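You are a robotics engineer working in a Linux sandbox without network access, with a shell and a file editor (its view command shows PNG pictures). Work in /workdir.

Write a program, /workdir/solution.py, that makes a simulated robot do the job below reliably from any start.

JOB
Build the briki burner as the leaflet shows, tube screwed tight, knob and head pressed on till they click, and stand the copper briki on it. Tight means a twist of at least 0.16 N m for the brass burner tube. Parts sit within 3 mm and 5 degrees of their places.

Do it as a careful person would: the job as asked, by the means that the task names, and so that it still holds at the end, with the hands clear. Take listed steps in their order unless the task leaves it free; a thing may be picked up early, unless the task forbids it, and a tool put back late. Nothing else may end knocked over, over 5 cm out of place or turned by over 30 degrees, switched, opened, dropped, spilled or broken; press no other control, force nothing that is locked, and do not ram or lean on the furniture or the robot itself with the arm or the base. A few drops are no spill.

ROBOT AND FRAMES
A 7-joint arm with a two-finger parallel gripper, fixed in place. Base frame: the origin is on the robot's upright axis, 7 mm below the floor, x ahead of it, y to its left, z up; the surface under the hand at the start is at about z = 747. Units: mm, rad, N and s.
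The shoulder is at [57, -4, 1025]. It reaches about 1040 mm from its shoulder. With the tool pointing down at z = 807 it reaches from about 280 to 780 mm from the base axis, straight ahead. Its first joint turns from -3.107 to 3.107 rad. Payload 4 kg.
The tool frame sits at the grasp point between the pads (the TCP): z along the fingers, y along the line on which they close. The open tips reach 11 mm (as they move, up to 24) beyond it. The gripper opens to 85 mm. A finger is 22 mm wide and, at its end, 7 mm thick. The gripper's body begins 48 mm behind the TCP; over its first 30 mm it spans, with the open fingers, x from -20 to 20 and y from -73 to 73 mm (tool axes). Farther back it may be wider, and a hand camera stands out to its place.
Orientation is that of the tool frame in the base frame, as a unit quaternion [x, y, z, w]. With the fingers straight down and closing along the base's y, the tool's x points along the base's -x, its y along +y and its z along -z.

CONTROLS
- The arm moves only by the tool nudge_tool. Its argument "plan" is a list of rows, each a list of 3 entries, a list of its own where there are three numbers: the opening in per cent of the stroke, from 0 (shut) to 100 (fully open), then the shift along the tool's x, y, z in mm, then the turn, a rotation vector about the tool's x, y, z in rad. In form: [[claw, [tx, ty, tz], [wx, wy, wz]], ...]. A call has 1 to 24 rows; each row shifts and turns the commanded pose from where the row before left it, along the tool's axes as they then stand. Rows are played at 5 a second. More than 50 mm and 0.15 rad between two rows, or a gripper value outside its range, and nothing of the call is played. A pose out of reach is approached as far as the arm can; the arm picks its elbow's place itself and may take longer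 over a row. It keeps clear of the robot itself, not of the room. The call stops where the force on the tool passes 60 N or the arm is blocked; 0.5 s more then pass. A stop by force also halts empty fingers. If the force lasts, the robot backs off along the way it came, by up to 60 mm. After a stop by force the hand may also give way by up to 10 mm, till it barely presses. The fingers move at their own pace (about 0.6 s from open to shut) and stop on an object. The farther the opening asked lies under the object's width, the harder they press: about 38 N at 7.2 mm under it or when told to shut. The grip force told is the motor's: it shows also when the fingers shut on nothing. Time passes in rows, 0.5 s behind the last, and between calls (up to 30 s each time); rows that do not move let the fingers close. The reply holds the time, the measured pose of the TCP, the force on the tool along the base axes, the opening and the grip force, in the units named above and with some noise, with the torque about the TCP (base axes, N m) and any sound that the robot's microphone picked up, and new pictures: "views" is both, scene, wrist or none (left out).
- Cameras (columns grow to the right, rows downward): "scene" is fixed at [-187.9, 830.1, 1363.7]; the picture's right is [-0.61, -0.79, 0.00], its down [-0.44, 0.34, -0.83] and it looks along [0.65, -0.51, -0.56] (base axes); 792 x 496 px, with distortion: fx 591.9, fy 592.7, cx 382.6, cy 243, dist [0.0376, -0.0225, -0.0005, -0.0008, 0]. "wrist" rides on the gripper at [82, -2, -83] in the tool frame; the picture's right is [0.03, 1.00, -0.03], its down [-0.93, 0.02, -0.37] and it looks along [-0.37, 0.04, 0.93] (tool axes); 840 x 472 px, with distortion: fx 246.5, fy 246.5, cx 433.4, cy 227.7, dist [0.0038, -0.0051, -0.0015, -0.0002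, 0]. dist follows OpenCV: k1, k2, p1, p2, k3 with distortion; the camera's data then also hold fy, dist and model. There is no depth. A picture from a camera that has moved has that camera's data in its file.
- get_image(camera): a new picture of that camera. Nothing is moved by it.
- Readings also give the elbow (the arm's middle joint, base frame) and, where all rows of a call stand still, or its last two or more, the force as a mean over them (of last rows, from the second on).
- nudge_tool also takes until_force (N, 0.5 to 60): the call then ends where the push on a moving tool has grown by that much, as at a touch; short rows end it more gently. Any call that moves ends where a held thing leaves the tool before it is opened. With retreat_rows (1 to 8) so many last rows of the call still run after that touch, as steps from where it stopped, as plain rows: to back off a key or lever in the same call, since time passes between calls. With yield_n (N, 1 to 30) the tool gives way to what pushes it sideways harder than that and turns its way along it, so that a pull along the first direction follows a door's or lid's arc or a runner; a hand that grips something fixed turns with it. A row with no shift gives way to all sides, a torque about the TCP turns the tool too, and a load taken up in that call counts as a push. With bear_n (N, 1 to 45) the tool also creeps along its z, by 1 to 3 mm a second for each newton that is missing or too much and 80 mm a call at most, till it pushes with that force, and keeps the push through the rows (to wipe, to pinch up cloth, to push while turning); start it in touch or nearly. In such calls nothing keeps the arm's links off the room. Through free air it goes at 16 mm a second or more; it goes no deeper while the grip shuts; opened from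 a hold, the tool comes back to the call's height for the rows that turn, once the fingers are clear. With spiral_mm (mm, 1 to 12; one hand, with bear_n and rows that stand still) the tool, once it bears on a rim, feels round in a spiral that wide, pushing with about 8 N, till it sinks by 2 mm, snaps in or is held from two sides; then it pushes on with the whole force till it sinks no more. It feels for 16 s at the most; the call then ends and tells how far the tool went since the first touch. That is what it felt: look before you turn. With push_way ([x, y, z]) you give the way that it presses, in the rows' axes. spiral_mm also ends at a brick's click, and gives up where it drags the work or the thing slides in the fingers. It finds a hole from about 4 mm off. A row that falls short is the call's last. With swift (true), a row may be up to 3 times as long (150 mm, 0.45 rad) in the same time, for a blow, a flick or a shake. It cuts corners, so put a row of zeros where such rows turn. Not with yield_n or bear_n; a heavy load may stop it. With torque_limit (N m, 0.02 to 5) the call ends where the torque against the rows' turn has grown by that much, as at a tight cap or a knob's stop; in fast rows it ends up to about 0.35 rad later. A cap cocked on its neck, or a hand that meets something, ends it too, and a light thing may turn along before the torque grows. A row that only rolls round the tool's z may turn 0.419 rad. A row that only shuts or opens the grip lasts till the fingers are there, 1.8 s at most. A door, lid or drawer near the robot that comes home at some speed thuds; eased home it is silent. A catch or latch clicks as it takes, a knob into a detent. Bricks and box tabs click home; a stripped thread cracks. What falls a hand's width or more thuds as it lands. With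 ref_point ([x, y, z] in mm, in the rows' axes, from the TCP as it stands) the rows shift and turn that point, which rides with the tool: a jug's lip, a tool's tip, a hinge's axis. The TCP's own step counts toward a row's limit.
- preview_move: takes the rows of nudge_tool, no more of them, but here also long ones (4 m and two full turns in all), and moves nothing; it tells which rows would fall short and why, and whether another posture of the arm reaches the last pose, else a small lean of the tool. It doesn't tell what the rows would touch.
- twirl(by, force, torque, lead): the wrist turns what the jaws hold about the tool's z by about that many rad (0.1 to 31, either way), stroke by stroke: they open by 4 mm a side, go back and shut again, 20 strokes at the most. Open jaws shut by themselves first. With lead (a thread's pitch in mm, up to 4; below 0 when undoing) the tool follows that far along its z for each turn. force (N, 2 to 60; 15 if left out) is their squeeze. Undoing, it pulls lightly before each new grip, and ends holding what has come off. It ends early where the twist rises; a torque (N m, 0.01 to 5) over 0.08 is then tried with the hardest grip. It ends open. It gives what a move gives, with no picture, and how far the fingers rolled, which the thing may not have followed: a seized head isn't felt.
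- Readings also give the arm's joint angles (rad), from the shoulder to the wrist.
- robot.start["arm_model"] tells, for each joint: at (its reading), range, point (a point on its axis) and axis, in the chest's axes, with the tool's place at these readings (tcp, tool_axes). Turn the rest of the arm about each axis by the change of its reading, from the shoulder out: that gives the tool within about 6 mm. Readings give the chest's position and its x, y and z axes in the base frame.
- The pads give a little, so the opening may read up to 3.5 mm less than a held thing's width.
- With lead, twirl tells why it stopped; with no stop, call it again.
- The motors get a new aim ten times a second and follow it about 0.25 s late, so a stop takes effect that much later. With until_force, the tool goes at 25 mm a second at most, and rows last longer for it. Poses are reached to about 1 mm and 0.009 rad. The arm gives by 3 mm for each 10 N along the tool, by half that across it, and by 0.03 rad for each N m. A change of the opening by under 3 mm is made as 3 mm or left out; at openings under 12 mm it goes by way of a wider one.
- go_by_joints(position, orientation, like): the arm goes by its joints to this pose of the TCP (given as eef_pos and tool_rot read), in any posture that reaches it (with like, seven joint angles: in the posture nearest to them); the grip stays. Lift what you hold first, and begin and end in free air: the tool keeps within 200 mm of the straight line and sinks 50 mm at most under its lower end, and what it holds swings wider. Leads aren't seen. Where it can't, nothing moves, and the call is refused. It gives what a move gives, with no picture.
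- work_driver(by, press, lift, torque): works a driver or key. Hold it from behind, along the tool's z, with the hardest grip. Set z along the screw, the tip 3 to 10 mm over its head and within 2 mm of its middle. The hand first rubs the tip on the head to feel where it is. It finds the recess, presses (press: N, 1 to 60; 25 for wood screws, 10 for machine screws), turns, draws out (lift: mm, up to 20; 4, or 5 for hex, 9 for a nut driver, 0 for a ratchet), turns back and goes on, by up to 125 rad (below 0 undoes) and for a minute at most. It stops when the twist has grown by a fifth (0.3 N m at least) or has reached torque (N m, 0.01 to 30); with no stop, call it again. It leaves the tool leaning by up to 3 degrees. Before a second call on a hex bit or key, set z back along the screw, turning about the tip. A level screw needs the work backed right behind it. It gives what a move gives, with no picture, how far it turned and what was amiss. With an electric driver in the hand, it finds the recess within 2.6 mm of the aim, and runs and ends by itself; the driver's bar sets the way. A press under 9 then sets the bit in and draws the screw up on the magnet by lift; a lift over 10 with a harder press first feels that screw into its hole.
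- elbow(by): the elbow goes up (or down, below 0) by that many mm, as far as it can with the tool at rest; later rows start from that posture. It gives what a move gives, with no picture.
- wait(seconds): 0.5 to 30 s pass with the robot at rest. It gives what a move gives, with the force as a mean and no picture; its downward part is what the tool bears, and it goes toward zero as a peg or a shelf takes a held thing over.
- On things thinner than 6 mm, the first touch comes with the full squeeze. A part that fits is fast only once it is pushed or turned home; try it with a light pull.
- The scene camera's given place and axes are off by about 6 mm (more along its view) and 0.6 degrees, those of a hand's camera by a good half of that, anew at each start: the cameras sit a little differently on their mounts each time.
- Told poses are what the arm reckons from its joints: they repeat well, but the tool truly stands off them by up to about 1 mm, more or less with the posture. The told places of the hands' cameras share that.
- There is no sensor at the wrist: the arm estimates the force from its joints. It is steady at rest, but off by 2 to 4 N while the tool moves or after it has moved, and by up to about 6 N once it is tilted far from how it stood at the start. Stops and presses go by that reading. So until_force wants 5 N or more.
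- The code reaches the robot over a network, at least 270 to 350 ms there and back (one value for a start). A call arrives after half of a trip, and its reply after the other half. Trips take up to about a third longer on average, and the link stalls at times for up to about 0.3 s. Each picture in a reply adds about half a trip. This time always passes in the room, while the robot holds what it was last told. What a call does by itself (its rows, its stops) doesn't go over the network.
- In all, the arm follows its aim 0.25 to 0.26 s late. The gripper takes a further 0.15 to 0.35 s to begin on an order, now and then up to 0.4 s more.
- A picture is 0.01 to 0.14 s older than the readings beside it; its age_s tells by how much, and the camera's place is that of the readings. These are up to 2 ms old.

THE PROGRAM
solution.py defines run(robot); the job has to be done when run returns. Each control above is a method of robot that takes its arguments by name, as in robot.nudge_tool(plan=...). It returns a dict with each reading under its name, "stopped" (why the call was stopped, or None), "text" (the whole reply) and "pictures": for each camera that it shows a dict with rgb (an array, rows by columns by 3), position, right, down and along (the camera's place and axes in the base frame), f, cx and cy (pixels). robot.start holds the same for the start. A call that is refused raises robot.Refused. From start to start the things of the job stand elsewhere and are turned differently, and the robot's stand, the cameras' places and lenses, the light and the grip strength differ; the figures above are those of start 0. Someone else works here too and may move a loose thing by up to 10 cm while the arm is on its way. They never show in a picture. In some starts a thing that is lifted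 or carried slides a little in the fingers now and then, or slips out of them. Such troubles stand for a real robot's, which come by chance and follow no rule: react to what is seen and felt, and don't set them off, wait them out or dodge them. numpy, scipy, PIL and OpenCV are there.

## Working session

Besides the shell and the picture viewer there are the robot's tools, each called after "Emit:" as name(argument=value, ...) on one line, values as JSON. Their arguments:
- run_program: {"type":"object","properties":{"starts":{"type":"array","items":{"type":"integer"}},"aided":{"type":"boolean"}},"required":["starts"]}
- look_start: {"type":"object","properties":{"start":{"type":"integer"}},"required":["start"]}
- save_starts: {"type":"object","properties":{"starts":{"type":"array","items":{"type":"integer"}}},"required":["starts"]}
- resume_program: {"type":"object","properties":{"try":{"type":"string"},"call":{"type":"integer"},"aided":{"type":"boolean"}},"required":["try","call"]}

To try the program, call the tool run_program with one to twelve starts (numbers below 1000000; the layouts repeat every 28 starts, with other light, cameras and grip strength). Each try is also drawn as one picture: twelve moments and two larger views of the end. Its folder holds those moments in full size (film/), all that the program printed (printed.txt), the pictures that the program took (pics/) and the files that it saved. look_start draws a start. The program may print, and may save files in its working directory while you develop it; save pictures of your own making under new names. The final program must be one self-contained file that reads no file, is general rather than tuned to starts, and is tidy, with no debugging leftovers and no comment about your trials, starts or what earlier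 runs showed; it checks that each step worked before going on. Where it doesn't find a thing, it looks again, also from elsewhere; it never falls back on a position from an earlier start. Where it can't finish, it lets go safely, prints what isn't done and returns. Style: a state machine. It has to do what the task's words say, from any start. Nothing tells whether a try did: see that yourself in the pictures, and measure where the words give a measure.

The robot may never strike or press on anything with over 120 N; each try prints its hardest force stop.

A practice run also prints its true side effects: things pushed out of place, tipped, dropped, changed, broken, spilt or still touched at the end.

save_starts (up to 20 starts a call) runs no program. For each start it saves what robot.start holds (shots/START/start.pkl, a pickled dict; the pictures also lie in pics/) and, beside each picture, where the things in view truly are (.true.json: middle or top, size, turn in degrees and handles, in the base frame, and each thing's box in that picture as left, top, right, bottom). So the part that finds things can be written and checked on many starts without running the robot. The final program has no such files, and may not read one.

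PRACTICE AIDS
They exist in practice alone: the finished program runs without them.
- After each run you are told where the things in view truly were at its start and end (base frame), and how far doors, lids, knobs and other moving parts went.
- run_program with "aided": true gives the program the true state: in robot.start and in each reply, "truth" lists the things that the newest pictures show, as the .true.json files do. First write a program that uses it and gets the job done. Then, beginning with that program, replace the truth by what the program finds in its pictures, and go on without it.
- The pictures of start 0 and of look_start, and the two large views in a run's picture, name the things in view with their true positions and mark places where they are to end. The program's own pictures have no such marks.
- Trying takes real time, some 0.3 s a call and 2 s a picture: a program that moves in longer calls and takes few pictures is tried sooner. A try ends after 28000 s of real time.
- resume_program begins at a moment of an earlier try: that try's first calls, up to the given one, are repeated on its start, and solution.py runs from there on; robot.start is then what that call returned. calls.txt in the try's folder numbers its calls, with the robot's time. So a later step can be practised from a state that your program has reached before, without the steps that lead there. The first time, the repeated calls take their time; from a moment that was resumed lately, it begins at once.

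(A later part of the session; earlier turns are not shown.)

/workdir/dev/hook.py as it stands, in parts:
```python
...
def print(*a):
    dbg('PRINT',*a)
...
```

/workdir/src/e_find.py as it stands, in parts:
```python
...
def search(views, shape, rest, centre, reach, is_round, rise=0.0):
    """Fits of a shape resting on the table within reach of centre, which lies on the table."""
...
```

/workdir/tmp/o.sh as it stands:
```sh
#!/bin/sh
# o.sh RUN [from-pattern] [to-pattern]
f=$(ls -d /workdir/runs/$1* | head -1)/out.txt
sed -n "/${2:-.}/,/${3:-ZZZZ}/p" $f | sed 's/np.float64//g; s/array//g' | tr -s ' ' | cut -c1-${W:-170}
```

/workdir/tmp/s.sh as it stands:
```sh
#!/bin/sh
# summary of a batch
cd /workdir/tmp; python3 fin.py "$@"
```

```bash
cd /workdir; tmp/s.sh 026
```

```text
026_start63 L7 t651 F19 snaps2 ref0 briki off0.4 yaw0 tilt0 dz 0 1 -0 -0 0,0,0 -0
026_start64 L8 t835 F34 snaps2 ref1 briki off292.0 yaw-111 tilt0 dz 0 1 -0 0 -43,0,-69 -130
     1 stopped: it turns too hard, or the strokes slip, at about 0.23 N m
     1 heard: thud
     1 support 2: it slipped out of the fingers
     1 support 2: there is no way to take it
     1 support 2: it is no longer where it was seen
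     1 heard: thud
     2 support 2: it slipped out of the fingers
     1 Not done: support 2, support 3, briki.
026_start65 L9 t548 F40 snaps2 ref0 briki off1.5 yaw-1 tilt0 dz 1 1 0 1 0,0,1 0
     1 stopped: it turns too hard, or the strokes slip, at about 0.22 N m
026_start66 L10 t651 F40 snaps2 ref1 briki off0.7 yaw-1 tilt0 dz 0 -0 -1 -0 -1,-1,-1 -1
026_start67 L11 t618 F24 snaps2 ref0 briki off1.1 yaw2 tilt0 dz 1 1 -1 1 -0,-0,-0 -0
     1 briki: it is no longer where it was seen
026_start68 L12 t643 F44 snaps2 ref0 briki off0.3 yaw1 tilt0 dz 0 1 -0 0 -1,0,-1 0
026_start69 L13 t1063 F19 snaps2 ref1 briki off0.6 yaw1 tilt0 dz 1 1 -0 -0 -1,0,-1 -0
     1 briki: it is no longer where it was seen
026_start70 L14 t615 F29 snaps2 ref0 briki off0.9 yaw1 tilt0 dz 1 2 1 0 -0,-0,-0 0
026_start71 L15 t617 F31 snaps2 ref0 briki off1.1 yaw-1 tilt0 dz 0 0 -1 -0 -0,-0,-0 -0
     2 tube: the hand did not get where it was sent
026_start72 L16 t905 F40 snaps2 ref1 briki off1.5 yaw-8 tilt0 dz 1 1 0 0 1,1,0 1
     2 tube: it slipped out of the fingers
     1 head: it is no longer where it was seen
     1 head: it slipped out of the fingers
     1 head: it is not in its place
026_start73 L17 t598 F42 snaps2 ref0 briki off0.8 yaw1 tilt0 dz 0 1 -0 -0 -1,-1,-1 -0
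     1 stopped: it turns too hard, or the strokes slip, at about 0.29 N m
026_start74 L18 t612 F36 snaps2 ref1 briki off0.5 yaw-1 tilt0 dz 1 1 1 1 0,0,0 0
```

```bash
cd /workdir; W=150 tmp/o.sh 026_start64 "STATE pick support 2" | grep -v -E "swing|go<move<(travel|app|pick)|STATE (app|pick|carry|lower|rel|rec)|stopped in row [0-9]*: the force|^tank|grip<app" | head -90
```

```text
 #171 go<feel<pick {'until_force': 10} t540 [468.1, 220.2, 827.2] F [0.1, 0.7, 1.7] w 24.0 q3 0.03
 #172 grip<pick t541 [468.1, 220.2, 827.3] F [0.1, 0.7, 2.0] w 5.7 q3 0.03
 #173 go<move<rise t543 [467.8, 220.1, 872.3] F [-0.1, 2.2, -0.2] w 5.7 q3 0.02
 | heard: thud
 | stopped: the held thing left the tool; the commanded pose is now the measured one
PRINT support 2: it slipped out of the fingers
 #176 go<move<rise t552 [464.7, 411.0, 1004.5] F [-0.9, 1.8, 1.1] w 0.0 q3 -0.04
 #177 go<move<rise t552 [464.0, 412.3, 1003.0] F [-1.1, 1.3, 0.9] w 0.0 q3 -0.04
STATE find support 2
spot support 2 [([524.0, 195.0, 737.0], 90, 0.33)]
STATE choose support 2
grasp inf None
grasp inf None
grasp inf None
PRINT support 2: there is no way to take it
 #179 go<move<rise t557 [428.1, 378.6, 991.7] F [-1.2, 1.0, 2.1] w 0.0 q3 -0.06
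STATE find support 2
spot support 2 [([451.0, 388.0, 737.0], 90, 0.51), ([367.0, 376.0, 737.0], 90, 0.42), ([365.0, 376.0, 737.0], 90, 0.39)]
STATE choose support 2
grasp inf None
grasp inf None
grasp 2.12 ('1.57', ([ 0.86, 0.78, 0. , 1.74, -0. , 0.62, -0.72]))
sight support 2 [ 1.81 -3.86 0. 0.12] q 0.27 in 0.48 shown 1.00 ERR [ 3.1 -10.8 -3.4] 83.0 tilt 71
PRINT support 2: it is no longer where it was seen
 #183 go<move<rise t568 [370.7, 363.3, 918.4] F [0.3, 0.9, 0.7] w 52.4 q3 0.00
STATE find support 2
STATE survey support 2
 #184 go<move<survey t571 [370.2, 363.2, 1063.8] F [-0.1, 0.2, 1.5] w 52.4 q3 -0.00
STATE take_stock support 2
spot drum (([421.45, 513.38, 733.76]), (0.2773673218497839))
spot block [([449.0, 186.0, 734.0], 0, 0.82), ([449.0, 186.0, 734.0], 0, 0.82)]
slots [0.04 0.02 0.85]
spot briki [([622.0, 302.0, 734.0], 0, 0.79), ([622.0, 302.0, 734.0], 0, 0.51)]
spot support 3 []
STATE choose support 2
grasp 1.01 ('0.13', ([ 0.56, 0.49, 0. , 2.07, 0.34, 0.54, -1.52]))
sight block [ 0.41 -0.58 0. -0. ] q 1.00 in 0.96 shown 0.95 ERR [0.4 0.4 0.4] 180.0 tilt 0
sight block [-0.25 0.13 0. -0. ] q 1.00 in 0.95 shown 0.83 ERR [0.1 0.5 0.4] 179.9 tilt 0
 #195 go<feel<pick {'until_force': 10} t608 [418.9, 159.8, 826.8] F [0.3, 1.4, 1.7] w 23.5 q3 0.06
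 #196 grip<pick t610 [419.0, 159.9, 826.7] F [0.3, 1.4, 1.8] w 5.7 q3 0.06
 #197 go<move<rise t612 [419.2, 159.7, 872.6] F [0.0, 1.4, 0.2] w 5.7 q3 0.04
 | heard: thud
 | stopped: the held thing left the tool; the commanded pose is now the measured one
PRINT support 2: it slipped out of the fingers
 #200 go<move<rise t620 [462.3, 343.7, 993.0] F [-1.1, 1.1, 1.0] w 0.0 q3 -0.03
STATE find support 2
spot support 2 [([463.0, 329.0, 737.0], 90, 0.43), ([406.0, 262.0, 737.0], 90, 0.33), ([463.0, 329.0, 737.0], 90, 0.29)]
STATE choose support 2
grasp inf None
grasp inf None
grasp 2.26 ('1.57', ([ 0.68, 0.73, 0. , 1.89, -0. , 0.52, 0.2 ]))
sight support 2 [ 0.62 -0.93 0. -0.02] q 0.49 in 0.98 shown 1.00 ERR [ 0.6 -0. -0.4] -0.9 tilt 90
sight support 2 [-0.63 0.76 0. 0.01] q 0.88 in 0.98 shown 1.00 ERR [ 0.1 0.5 -0.4] -0.5 tilt 90
 #206 go<feel<pick {'until_force': 10} t633 [398.9, 274.8, 757.4] F [-0.4, 1.4, 0.6] w 52.4 q3 -0.09
 #207 grip<pick t635 [398.6, 274.7, 758.5] F [-0.3, 1.0, 3.2] w 38.3 q3 -0.09
 #208 go<move<rise t637 [398.0, 274.6, 802.9] F [-0.4, 1.8, 0.5] w 38.3 q3 -0.11
 #210 go<feel<lower {'until_force': 9} t646 [430.4, 303.2, 788.2] F [0.1, 0.5, 1.1] w 38.3 q3 -0.03
 #211 go<feel<lower {'until_force': 9} t647 [430.7, 303.4, 778.6] F [-1.3, 0.5, 0.6] w 38.3 q3 -0.03
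 #212 go<feel<lower {'until_force': 7.0} t648 [430.7, 303.8, 772.4] F [-1.1, 0.4, 0.5] w 38.3 q3 -0.03
 #213 go<feel<lower {'until_force': 7.0} t651 [430.9, 303.4, 758.7] F [-0.7, 1.4, 2.2] w 38.3 q3 -0.03
height 0.1 entry 0.0
 TRUE support 2 [-1.35 -0.04 -0.24] tilt 90 vs 90 w 38.3
 #214 grip<release t652 [430.9, 303.5, 758.7] F [-0.6, 1.6, 2.1] w 44.3 q3 -0.03
 #215 go<move<rise t654 [430.7, 303.5, 808.7] F [-0.5, 1.0, 0.5] w 44.3 q3 -0.04
STATE choose support 2
grasp inf None
grasp inf None
grasp 2.06 ('1.57', ([0.69, 0.78, 0. , 1.74, 0. , 0.62, 0.77]))
sight support 2 [-0.47 0.59 0. 0.01] q 0.55 in 0.98 shown 1.00 ERR [ 0. 1.3 -0.4] -0.0 tilt 90
sight support 2 [ 0.95 -0.1 0. -0.01] q 0.47 in 0.98 shown 1.00 ERR [ 0.4 1.5 -0.4] -0.8 tilt 90
 #220 go<feel<pick {'until_force': 10} t664 [430.9, 303.4, 757.5] F [-0.7, -0.1, 1.2] w 52.4 q3 -0.05
 #221 grip<pick t666 [430.9, 303.4, 757.5] F [-0.7, -0.2, 1.2] w 38.3 q3 -0.05
 #222 go<move<rise t668 [430.0, 302.9, 802.7] F [-0.1, 1.3, 0.5] w 38.3 q3 -0.04
 #224 go<feel<lower {'until_force': 9} t676 [453.3, 322.4, 787.1] F [-1.4, 0.4, 0.6] w 38.3 q3 -0.05
 #225 go<feel<lower {'until_force': 9} t677 [452.9, 322.1, 777.1] F [-1.4, 0.8, 0.4] w 38.3 q3 -0.05
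 #226 go<feel<lower {'until_force': 7.0} t678 [453.7, 322.6, 771.2] F [-1.3, 1.5, 0.3] w 38.3 q3 -0.05
 #227 go<feel<lower {'until_force': 7.0} t681 [453.8, 322.9, 757.3] F [-1.5, 1.0, 2.0] w 38.3 q3 -0.05
height -0.2 entry 0.0
 TRUE support 2 [-0.87 0.66 -0.57] tilt 90 vs 90 w 38.3
 #228 grip<release t682 [453.8, 322.9, 757.3] F [-1.4, 1.1, 1.5] w 44.3 q3 -0.05
 #229 go<move<rise t684 [453.0, 322.0, 807.2] F [-0.8, 1.7, 1.4] w 44.3 q3 -0.06
STATE choose support 2
grasp inf None
grasp inf None
grasp 2.06 ('1.57', ([0.69, 0.83, 0. , 1.63, 0. , 0.69, 0.77]))
sight support 2 [ 0.57 0.05 0. -0. ] q 0.64 in 0.98 shown 1.00 ERR [-0.8 0.7 -0.4] 0.3 tilt 90
sight support 2 [ 0.73 0.01 0. -0.01] q 0.62 in 0.98 shown 1.00 ERR [-0.4 0.8 -0.4] -0.2 tilt 90
 #234 go<feel<pick {'until_force': 10} t694 [453.0, 322.6, 757.8] F [-0.3, 1.0, 1.8] w 52.4 q3 -0.07
 #235 grip<pick t696 [453.0, 322.6, 758.2] F [-0.6, 1.0, 1.6] w 38.3 q3 -0.07
 #236 go<move<rise t698 [452.9, 323.0, 803.6] F [-1.2, 0.8, 0.0] w 38.3 q3 -0.08
```

```bash
cd /workdir; grep -E "STATE choose" runs/026_start69/out.txt | uniq -c; grep -B4 "did not get" runs/026_start71/out.txt | tr -s ' ' | cut -c1-150; grep -B3 -A3 -E "passe[sd] |60 N" runs/026_start74/out.txt | tr -s ' ' | cut -c1-200 | head -20
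```

```text
      1 STATE choose knob
      2 STATE choose tube
      1 STATE choose shield
      1 STATE choose head
      1 STATE choose support 1
      2 STATE choose support 2
     14 STATE choose support 3
      2 STATE choose briki
 #68 go<move<travel t174 [361.2, 463.8, 914.5] F [-1.1, -0.7, 1.7] w 21.1 q3 -0.12
 | out of reach, approached as far as the arm can: row 1 (row 1: joint 6 at its end (1 is at the shoulder); short by 10.0 mm and 0.017 rad)
 #69 go<move<travel t174 [362.4, 463.8, 924.2] F [-0.7, 0.1, 0.2] w 21.1 q3 -0.08
 | out of reach, approached as far as the arm can: row 1 (row 1: joint 6 at its end (1 is at the shoulder); short by 7.0 mm and 0.017 rad)
PRINT tube: the hand did not get where it was sent
--
 #71 go<move<rise t177 [361.2, 461.5, 940.6] F [-1.3, 0.8, 0.3] w 21.1 q3 -0.14
 | out of reach, approached as far as the arm can: row 1 (row 1: joint 6 at its end (1 is at the shoulder); short by 4.0 mm and 0.0 rad)
 #72 go<move<rise t178 [360.1, 460.8, 945.3] F [-0.9, 0.8, 0.4] w 21.1 q3 -0.14
 | out of reach, approached as far as the arm can: row 1 (row 1: joint 6 at its end (1 is at the shoulder); short by 6.0 mm and 0.017 rad)
PRINT tube: the hand did not get where it was sent
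 #123 creep<push<press t448 [483.3, 466.9, 897.6] F [-5.3, -10.9, 33.5] w 0.0 q3 -0.03
 #124 creep<push<press t449 [483.5, 466.8, 894.1] F [-1.2, 0.0, 2.1] w 0.0 q3 -0.03
 | heard: snap
 | stops so far: 1, the hardest at 60 N
 | stopped in row 1: the force on the tool passed its limit at 60 N (the readings are from after the stop); the commanded pose is now the measured one
pressed -0.349886715891671 True
 #125 go<move<rise t451 [483.7, 467.1, 943.7] F [1.6, -1.7, -2.0] w 0.0 q3 -0.04
 | stops so far: 1, the hardest at 60 N
STATE check head
seated head [-0.39 -0.48 -6.22 0. ] q 0.78 in 0.89 shown 1.00 ERR [0.4 0.6 0.1] 0.0 tilt 0
check [ 0.27 0.26 -0.02] True
--
grasp 1.01 ('0.13', array([ 0.71, 0.67, 0. , 1.63, 0.24, 0.81, -1.5 ]))
STATE approach support 1
 #126 grip<approach t453 [483.7, 467.0, 943.3] F [0.9, -1.4, -1.8] w 24.9 q3 -0.04
 | stops so far: 1, the hardest at 60 N
 #127 swing<travel<approach t458 [482.8, 289.7, 950.2] F [0.2, -2.1, -1.8] w 24.9 q3 0.01
 | stops so far: 1, the hardest at 60 N
sight block [ 0.42 -0.37 0. 0. ] q 1.00 in 0.97 shown 0.80 ERR [ 0.9 -0.5 -0.6] 179.9 tilt 0
 #128 go<move<approach t460 [482.7, 289.2, 885.0] F [0.8, 0.6, -1.0] w 24.9 q3 0.02
```

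```bash
cd /workdir; W=150 tmp/o.sh 026_start69 "STATE choose support 2" "STATE choose briki" | grep -E "^grasp|feel<pick" | uniq | sed -n '1,14p;$p'; grep -E "push<press" runs/026_start74/out.txt | tr -s ' ' | cut -c1-100; W=150 tmp/o.sh 026_start71 "STATE choose tube" "#68 " | grep -E "grasp|#6[2-8] "; W=170 tmp/o.sh 026_start72 "STATE choose head" "STATE go_on" | grep -E "PRINT|left the|heard|spot|seated|TRUE|grip<pick"; W=170 tmp/o.sh 026_start72 "STATE choose briki" | grep -E "grasp|briki \["; grep -B2 -h "left the tool" runs/026_start72/out.txt | grep "#" | tr -s ' ' | cut -c1-120
```

```text
grasp inf None
grasp 1.01 ('0.65', ([-0.05, 1.22, 0. , 0.62, -0.63, 1.28, -1.51]))
 #135 go<feel<pick {'until_force': 10} t479 [786.0, 136.6, 828.2] F [0.7, 1.9, 1.9] w 24.1 q3 -0.01
grasp 1.31 ('0.00', ([ 0.21, 1.19, 0. , 0.52, -0. , 1.44, -1.95]))
 #148 go<feel<pick {'until_force': 10} t510 [746.8, 144.9, 830.3] F [0.8, 0.2, 0.0] w 24.1 q3 0.01
grasp inf None
grasp 2.03 ('0.39', ([ 0.27, 1.1 , 0. , 0.76, 0.25, 0.95, -0.54]))
 #163 go<feel<pick {'until_force': 10} t564 [825.5, 149.5, 838.0] F [-0.8, 1.2, 0.7] w 55.8 q3 0.03
grasp inf None
grasp 1.95 ('0.39', ([ 0.25, 1.08, 0. , 0.82, 0.2 , 0.9 , -0.51]))
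 #179 go<feel<pick {'until_force': 10} t597 [825.6, 145.0, 839.7] F [0.2, 1.3, 1.2] w 54.7 q3 0.03
grasp inf None
grasp 1.95 ('0.39', ([ 0.25, 1.08, 0. , 0.81, 0.2 , 0.9 , -0.51]))
 #192 go<feel<pick {'until_force': 10} t628 [826.5, 144.8, 839.7] F [-1.0, 1.6, 0.7] w 54.7 q3 0.04
 #348 go<feel<pick {'until_force': 10} t992 [746.3, 147.6, 830.9] F [-1.1, -0.6, -0.2] w 24.1 q3 0.00
 #115 creep<push<press t438 [483.4, 467.1, 900.1] F [2.3, -1.0, 3.8] w 0.0 q3 -0.03
 #116 creep<push<press t439 [483.4, 467.1, 900.1] F [0.9, -3.0, 8.0] w 0.0 q3 -0.03
 #117 creep<push<press t440 [483.4, 467.1, 900.0] F [0.1, -4.1, 12.2] w 0.0 q3 -0.03
 #118 creep<push<press t442 [483.3, 466.8, 899.6] F [-1.1, -5.4, 15.9] w 0.0 q3 -0.03
 #119 creep<push<press t443 [483.3, 466.6, 899.3] F [-1.3, -5.6, 18.8] w 0.0 q3 -0.03
 #120 creep<push<press t444 [483.1, 467.1, 898.9] F [-1.7, -7.9, 22.1] w 0.0 q3 -0.03
 #121 creep<push<press t445 [483.5, 467.0, 898.6] F [-3.2, -8.4, 24.8] w 0.0 q3 -0.03
 #122 creep<push<press t447 [482.9, 466.7, 898.1] F [-2.7, -10.3, 29.1] w 0.0 q3 -0.03
 #123 creep<push<press t448 [483.3, 466.9, 897.6] F [-5.3, -10.9, 33.5] w 0.0 q3 -0.03
 #124 creep<push<press t449 [483.5, 466.8, 894.1] F [-1.2, 0.0, 2.1] w 0.0 q3 -0.03
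grasp inf None
grasp 2.59 ('1.18', ([ 0.92, 1.35, 0. , 0.5 , -0.14, 1.81, -0.4 ]))
 #62 go<move<approach t162 [366.5, 470.2, 807.5] F [0.1, 0.5, 1.4] w 38.8 q3 -0.04
 #63 go<move<pick t164 [366.7, 470.8, 797.4] F [-0.8, -0.3, 1.3] w 38.8 q3 -0.04
 #64 go<feel<pick {'until_force': 10} t167 [366.5, 470.8, 762.7] F [-1.4, 1.2, 2.6] w 38.8 q3 -0.04
 #65 grip<pick t169 [366.7, 471.3, 762.6] F [-1.0, 0.4, 2.3] w 21.1 q3 -0.03
 #66 go<move<rise t170 [366.6, 471.0, 807.1] F [0.2, 0.7, -0.7] w 21.1 q3 -0.04
 #67 go<move<travel t172 [361.3, 464.5, 903.8] F [-1.5, 0.9, -0.8] w 21.1 q3 -0.20
 #68 go<move<travel t174 [361.2, 463.8, 914.5] F [-1.1, -0.7, 1.7] w 21.1 q3 -0.12
grasp 0.20 ('0.00', ([ 1.03, 0.79, 0. , 1.62, -0. , 0.74, 0.02]))
grasp 0.11 ('0.00', ([ 0.99, 1.25, 0. , 0.65, -0. , 1.25, -2.04]))
grasp 0.07 ('0.00', ([ 0.53, 1.09, 0. , 0.98, -0. , 1.07, 1.31]))
grasp 1.08 ('0.13', ([ 0.36, 0.67, 0. , 1.67, 0.2 , 0.68, -0.94]))
grasp 1.14 ('0.13', ([ 0.41, 0.72, 0. , 1.56, 0.2 , 0.75, -0.98]))
grasp 0.93 ('0.13', ([ 0.46, 0.78, 0. , 1.43, 0.19, 0.83, -1.02]))
grasp 0.31 ('0.00', ([ 0.39, 1.14, 0. , 0.68, -0. , 1.32, -0.48]))
PRINT head: it is no longer where it was seen
spot head [([337.0, 507.0, 735.0], 0, 0.86)]
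 #185 grip<pick t584 [338.4, 506.6, 762.8] F [0.3, 1.4, -0.4] w 33.2 q3 -0.04
 | stopped in row 4: the held thing left the tool; the commanded pose is now the measured one
PRINT head: it slipped out of the fingers
 TRUE head [ -49.75 -246.03 140.21] tilt 0 vs 0 w 0.0
 TRUE head [ -49.93 -246.31 111.81] tilt 0 vs 0 w 0.0
seated head [ 0.08 -0.37 2.97 0. ] q 0.13 in 0.20 shown 1.00 ERR [ 190.9 -164.1 106.9] 0.0 tilt 0
seated head [0. 0. 0. 0.] q 0.00 in 0.14 shown 1.00 ERR [ 190.9 -163.8 103.9] 0.0 tilt 0
seated head [0. 0. 0. 0.] q 0.00 in 0.15 shown 1.00 ERR [ 190.9 -163.8 103.9] 0.0 tilt 0
seated head [0. 0. 0. 0.] q 0.00 in 0.14 shown 1.00 ERR [ 190.9 -163.8 103.9] 0.0 tilt 0
seated head [0. 0. 0. 0.] q 0.00 in 0.16 shown 1.00 ERR [ 190.9 -163.8 103.9] 0.0 tilt 0
PRINT head: it is not in its place
spot head []
spot head []
spot head []
spot head []
spot drum (([532.85, 346.5 , 734.96]), (0.23938831003770566))
spot block [([638.0, 189.0, 735.0], 0, 0.65), ([638.0, 189.0, 735.0], 0, 0.65)]
spot briki [([696.0, 412.0, 735.0], 0, 0.74), ([696.0, 412.0, 735.0], 0, 0.47)]
spot head [([343.0, 509.0, 735.0], 0, 0.94)]
 #219 grip<pick t698 [342.4, 508.8, 763.3] F [1.2, 0.9, -1.1] w 33.2 q3 -0.03
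 TRUE head [ 0.41 -1.23 -0.22] tilt 0 vs 0 w 33.2
 TRUE head [ 0.12 -0.69 -0.22] tilt 2 vs 0 w 33.2
seated head [1.31 0.95 6.81 0. ] q 0.79 in 0.94 shown 1.00 ERR [1.9 0.3 1.7] 0.0 tilt 3
 | heard: snap
seated head [-0.46 -0.25 -5.93 0. ] q 0.84 in 0.92 shown 1.00 ERR [1.5 0. 1.8] 0.0 tilt 0
grasp 0.71 ('0.26', ([ 0.51, 1.17, 0. , 0.66, -0.17, 1.11, 0.7 ]))
sight briki [-0.15 0.07 0. -0. ] q 0.77 in 0.98 shown 1.00 ERR [ 1.3 -0.1 -0.2] 0.9 tilt 0
sight briki [-0.33 -0.09 0. 0. ] q 0.70 in 0.98 shown 1.00 ERR [ 1. -0.2 -0.2] 1.0 tilt 0
 TRUE briki [2.01 4.04 0.37] tilt 1 vs 0 w 56.0
 TRUE briki [1.38 3.6 0.8 ] tilt 0 vs 0 w 56.0
seated briki [-1.5 0.71 0. -0.02] q 0.62 in 0.98 shown 1.00 ERR [ 1.2 -0.7 0.4] 0.8 tilt 0
 #95 grip<pick t254 [409.2, 504.2, 760.3] F [0.4, 3.7, -0.9] w 20.4 q3 0.02
 #96 go<move<rise t256 [409.4, 503.4, 805.3] F [1.7, 2.8, -1.9] w 0.0 q3 0.02
 #140 grip<pick t358 [465.4, 478.3, 781.1] F [-0.5, 1.5, -0.4] w 20.4 q3 -0.01
 #141 go<move<rise t360 [465.5, 478.3, 825.3] F [0.0, 1.1, -1.4] w 0.0 q3 -0.01
 #185 grip<pick t584 [338.4, 506.6, 762.8] F [0.3, 1.4, -0.4] w 33.2 q3 -0.04
 #186 go<move<rise t585 [338.3, 506.4, 808.8] F [-0.4, 1.8, -1.1] w 21.6 q3 -0.03
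```

View /workdir/runs/026_start64/film.png

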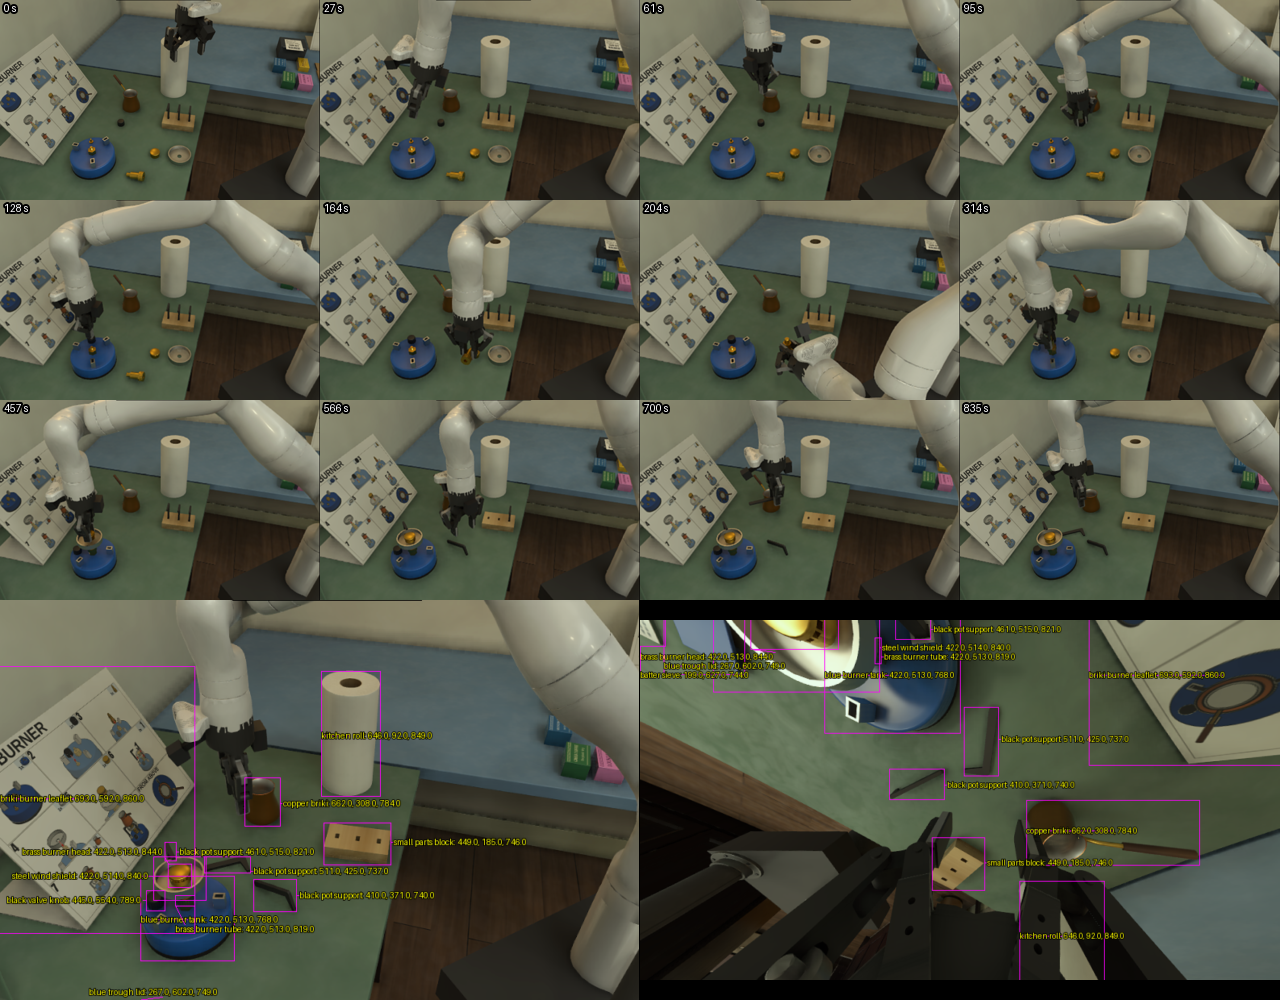

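```bash
cd /workdir; grep -E "#(17[2-6]|19[6-9]) " runs/026_start64/out.txt | tr -s ' ' | cut -c1-120; for k in knob tube shield head support briki; do echo $k; grep -h "TRUE $k" runs/02[1-6]*/out.txt | grep -v "w 0.0" | python3 -c "
import sys,re,numpy as np
np.set_printoptions(suppress=True,precision=1,linewidth=200)
A=[]
for l in sys.stdin:
    m=re.search(r'\[(.*)\] tilt (\d+) vs (\d+)',l);A.append([*map(float,m[1].split()),int(m[2])-int(m[3])])
A=np.array(A);print(len(A),'med',np.median(A,0),'p5',np.percentile(A,5,0),'p95',np.percentile(A,95,0),'max',abs(A).max(0))"; done; grep -E "TRUE" runs/02[1-6]*/out.txt | grep -v "w 0.0" | python3 -c "
import sys,re
seen=set()
for l in sys.stdin:
    m=re.search(r'\[(.*)\] tilt (\d+) vs (\d+)',l);v=[abs(float(x)) for x in m[1].split()];k=l[:l.index('[')]
    if (v[2]>2.5 or abs(int(m[2])-int(m[3]))>3) and k not in seen: seen.add(k);print(' '.join(l.split())[5:])"
```

```text
 #172 grip<pick t541 [468.1, 220.2, 827.3] F [0.1, 0.7, 2.0] w 5.7 q3 0.03
 #173 go<move<rise t543 [467.8, 220.1, 872.3] F [-0.1, 2.2, -0.2] w 5.7 q3 0.02
 #174 go<move<travel t544 [467.8, 220.4, 932.5] F [0.4, 1.0, -0.1] w 5.7 q3 0.01
 #175 swing<travel<carry t550 [463.8, 412.6, 953.8] F [-1.3, 1.3, 1.1] w 0.0 q3 -0.03
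 #176 go<move<rise t552 [464.7, 411.0, 1004.5] F [-0.9, 1.8, 1.1] w 0.0 q3 -0.04
 #196 grip<pick t610 [419.0, 159.9, 826.7] F [0.3, 1.4, 1.8] w 5.7 q3 0.06
 #197 go<move<rise t612 [419.2, 159.7, 872.6] F [0.0, 1.4, 0.2] w 5.7 q3 0.04
 #198 go<move<travel t613 [419.0, 159.7, 911.7] F [-0.2, 1.3, 0.1] w 5.7 q3 0.02
 #199 swing<travel<carry t618 [462.6, 344.0, 942.3] F [-1.1, 0.9, 0.5] w 0.0 q3 -0.03
knob
91 med [ 0.5  0.  -0.2  0. ] p5 [-1.2 -1.  -1.1  0. ] p95 [1.5 0.9 0.8 0. ] max [2.1 1.4 1.7 1. ]
tube
125 med [ 0.2  0.1 -0.2  0. ] p5 [-1.3 -0.8 -1.  -0.8] p95 [2.1 0.9 0.9 1. ] max [ 3.   1.3 25.8  6. ]
shield
42 med [ 0.3 -0.   0.1  0. ] p5 [-1.3 -0.6 -0.9  0. ] p95 [1.2 0.8 0.6 0. ] max [2.2 1.1 1.  1. ]
head
39 med [ 0.1  0.  -0.2  0. ] p5 [-1.2 -0.7 -1.   0. ] p95 [0.9 0.8 0.8 2. ] max [1.6 1.2 1.3 3. ]
support
229 med [-0.1  0.  -0.9  0. ] p5 [-1.1 -0.8 -1.8  0. ] p95 [0.9 1.  3.1 1. ] max [4.6 1.4 8.2 6. ]
briki
40 med [0.4 0.2 0.3 0. ] p5 [-1.3 -0.8 -0.6  0. ] p95 [40.   2.5  1.3  1.4] max [42.   4.   5.2  9. ]
021_start28/out.txt: TRUE support 1 [-0.15 -0.22 3.37] tilt 0 vs 0 w 6.4
021_start28/out.txt: TRUE briki [33.44 -0.62 5.19] tilt 9 vs 0 w 60.1
021_start30/out.txt: TRUE tube [-1.06 -0.92 25.79] tilt 3 vs 0 w 12.5
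021_start30/out.txt: TRUE support 1 [-0.75 0.58 3.92] tilt 0 vs 0 w 5.5
026_start64/out.txt: TRUE support 1 [-1.06 1.07 3.53] tilt 0 vs 0 w 5.7
026_start66/out.txt: TRUE support 3 [-1.96 0.12 8.06] tilt 0 vs 0 w 5.8
026_start68/out.txt: TRUE support 2 [4.62 0.24 0.75] tilt 6 vs 0 w 6.0
026_start72/out.txt: TRUE tube [ 1.15 -0.87 1.13] tilt 6 vs 0 w 21.6
```

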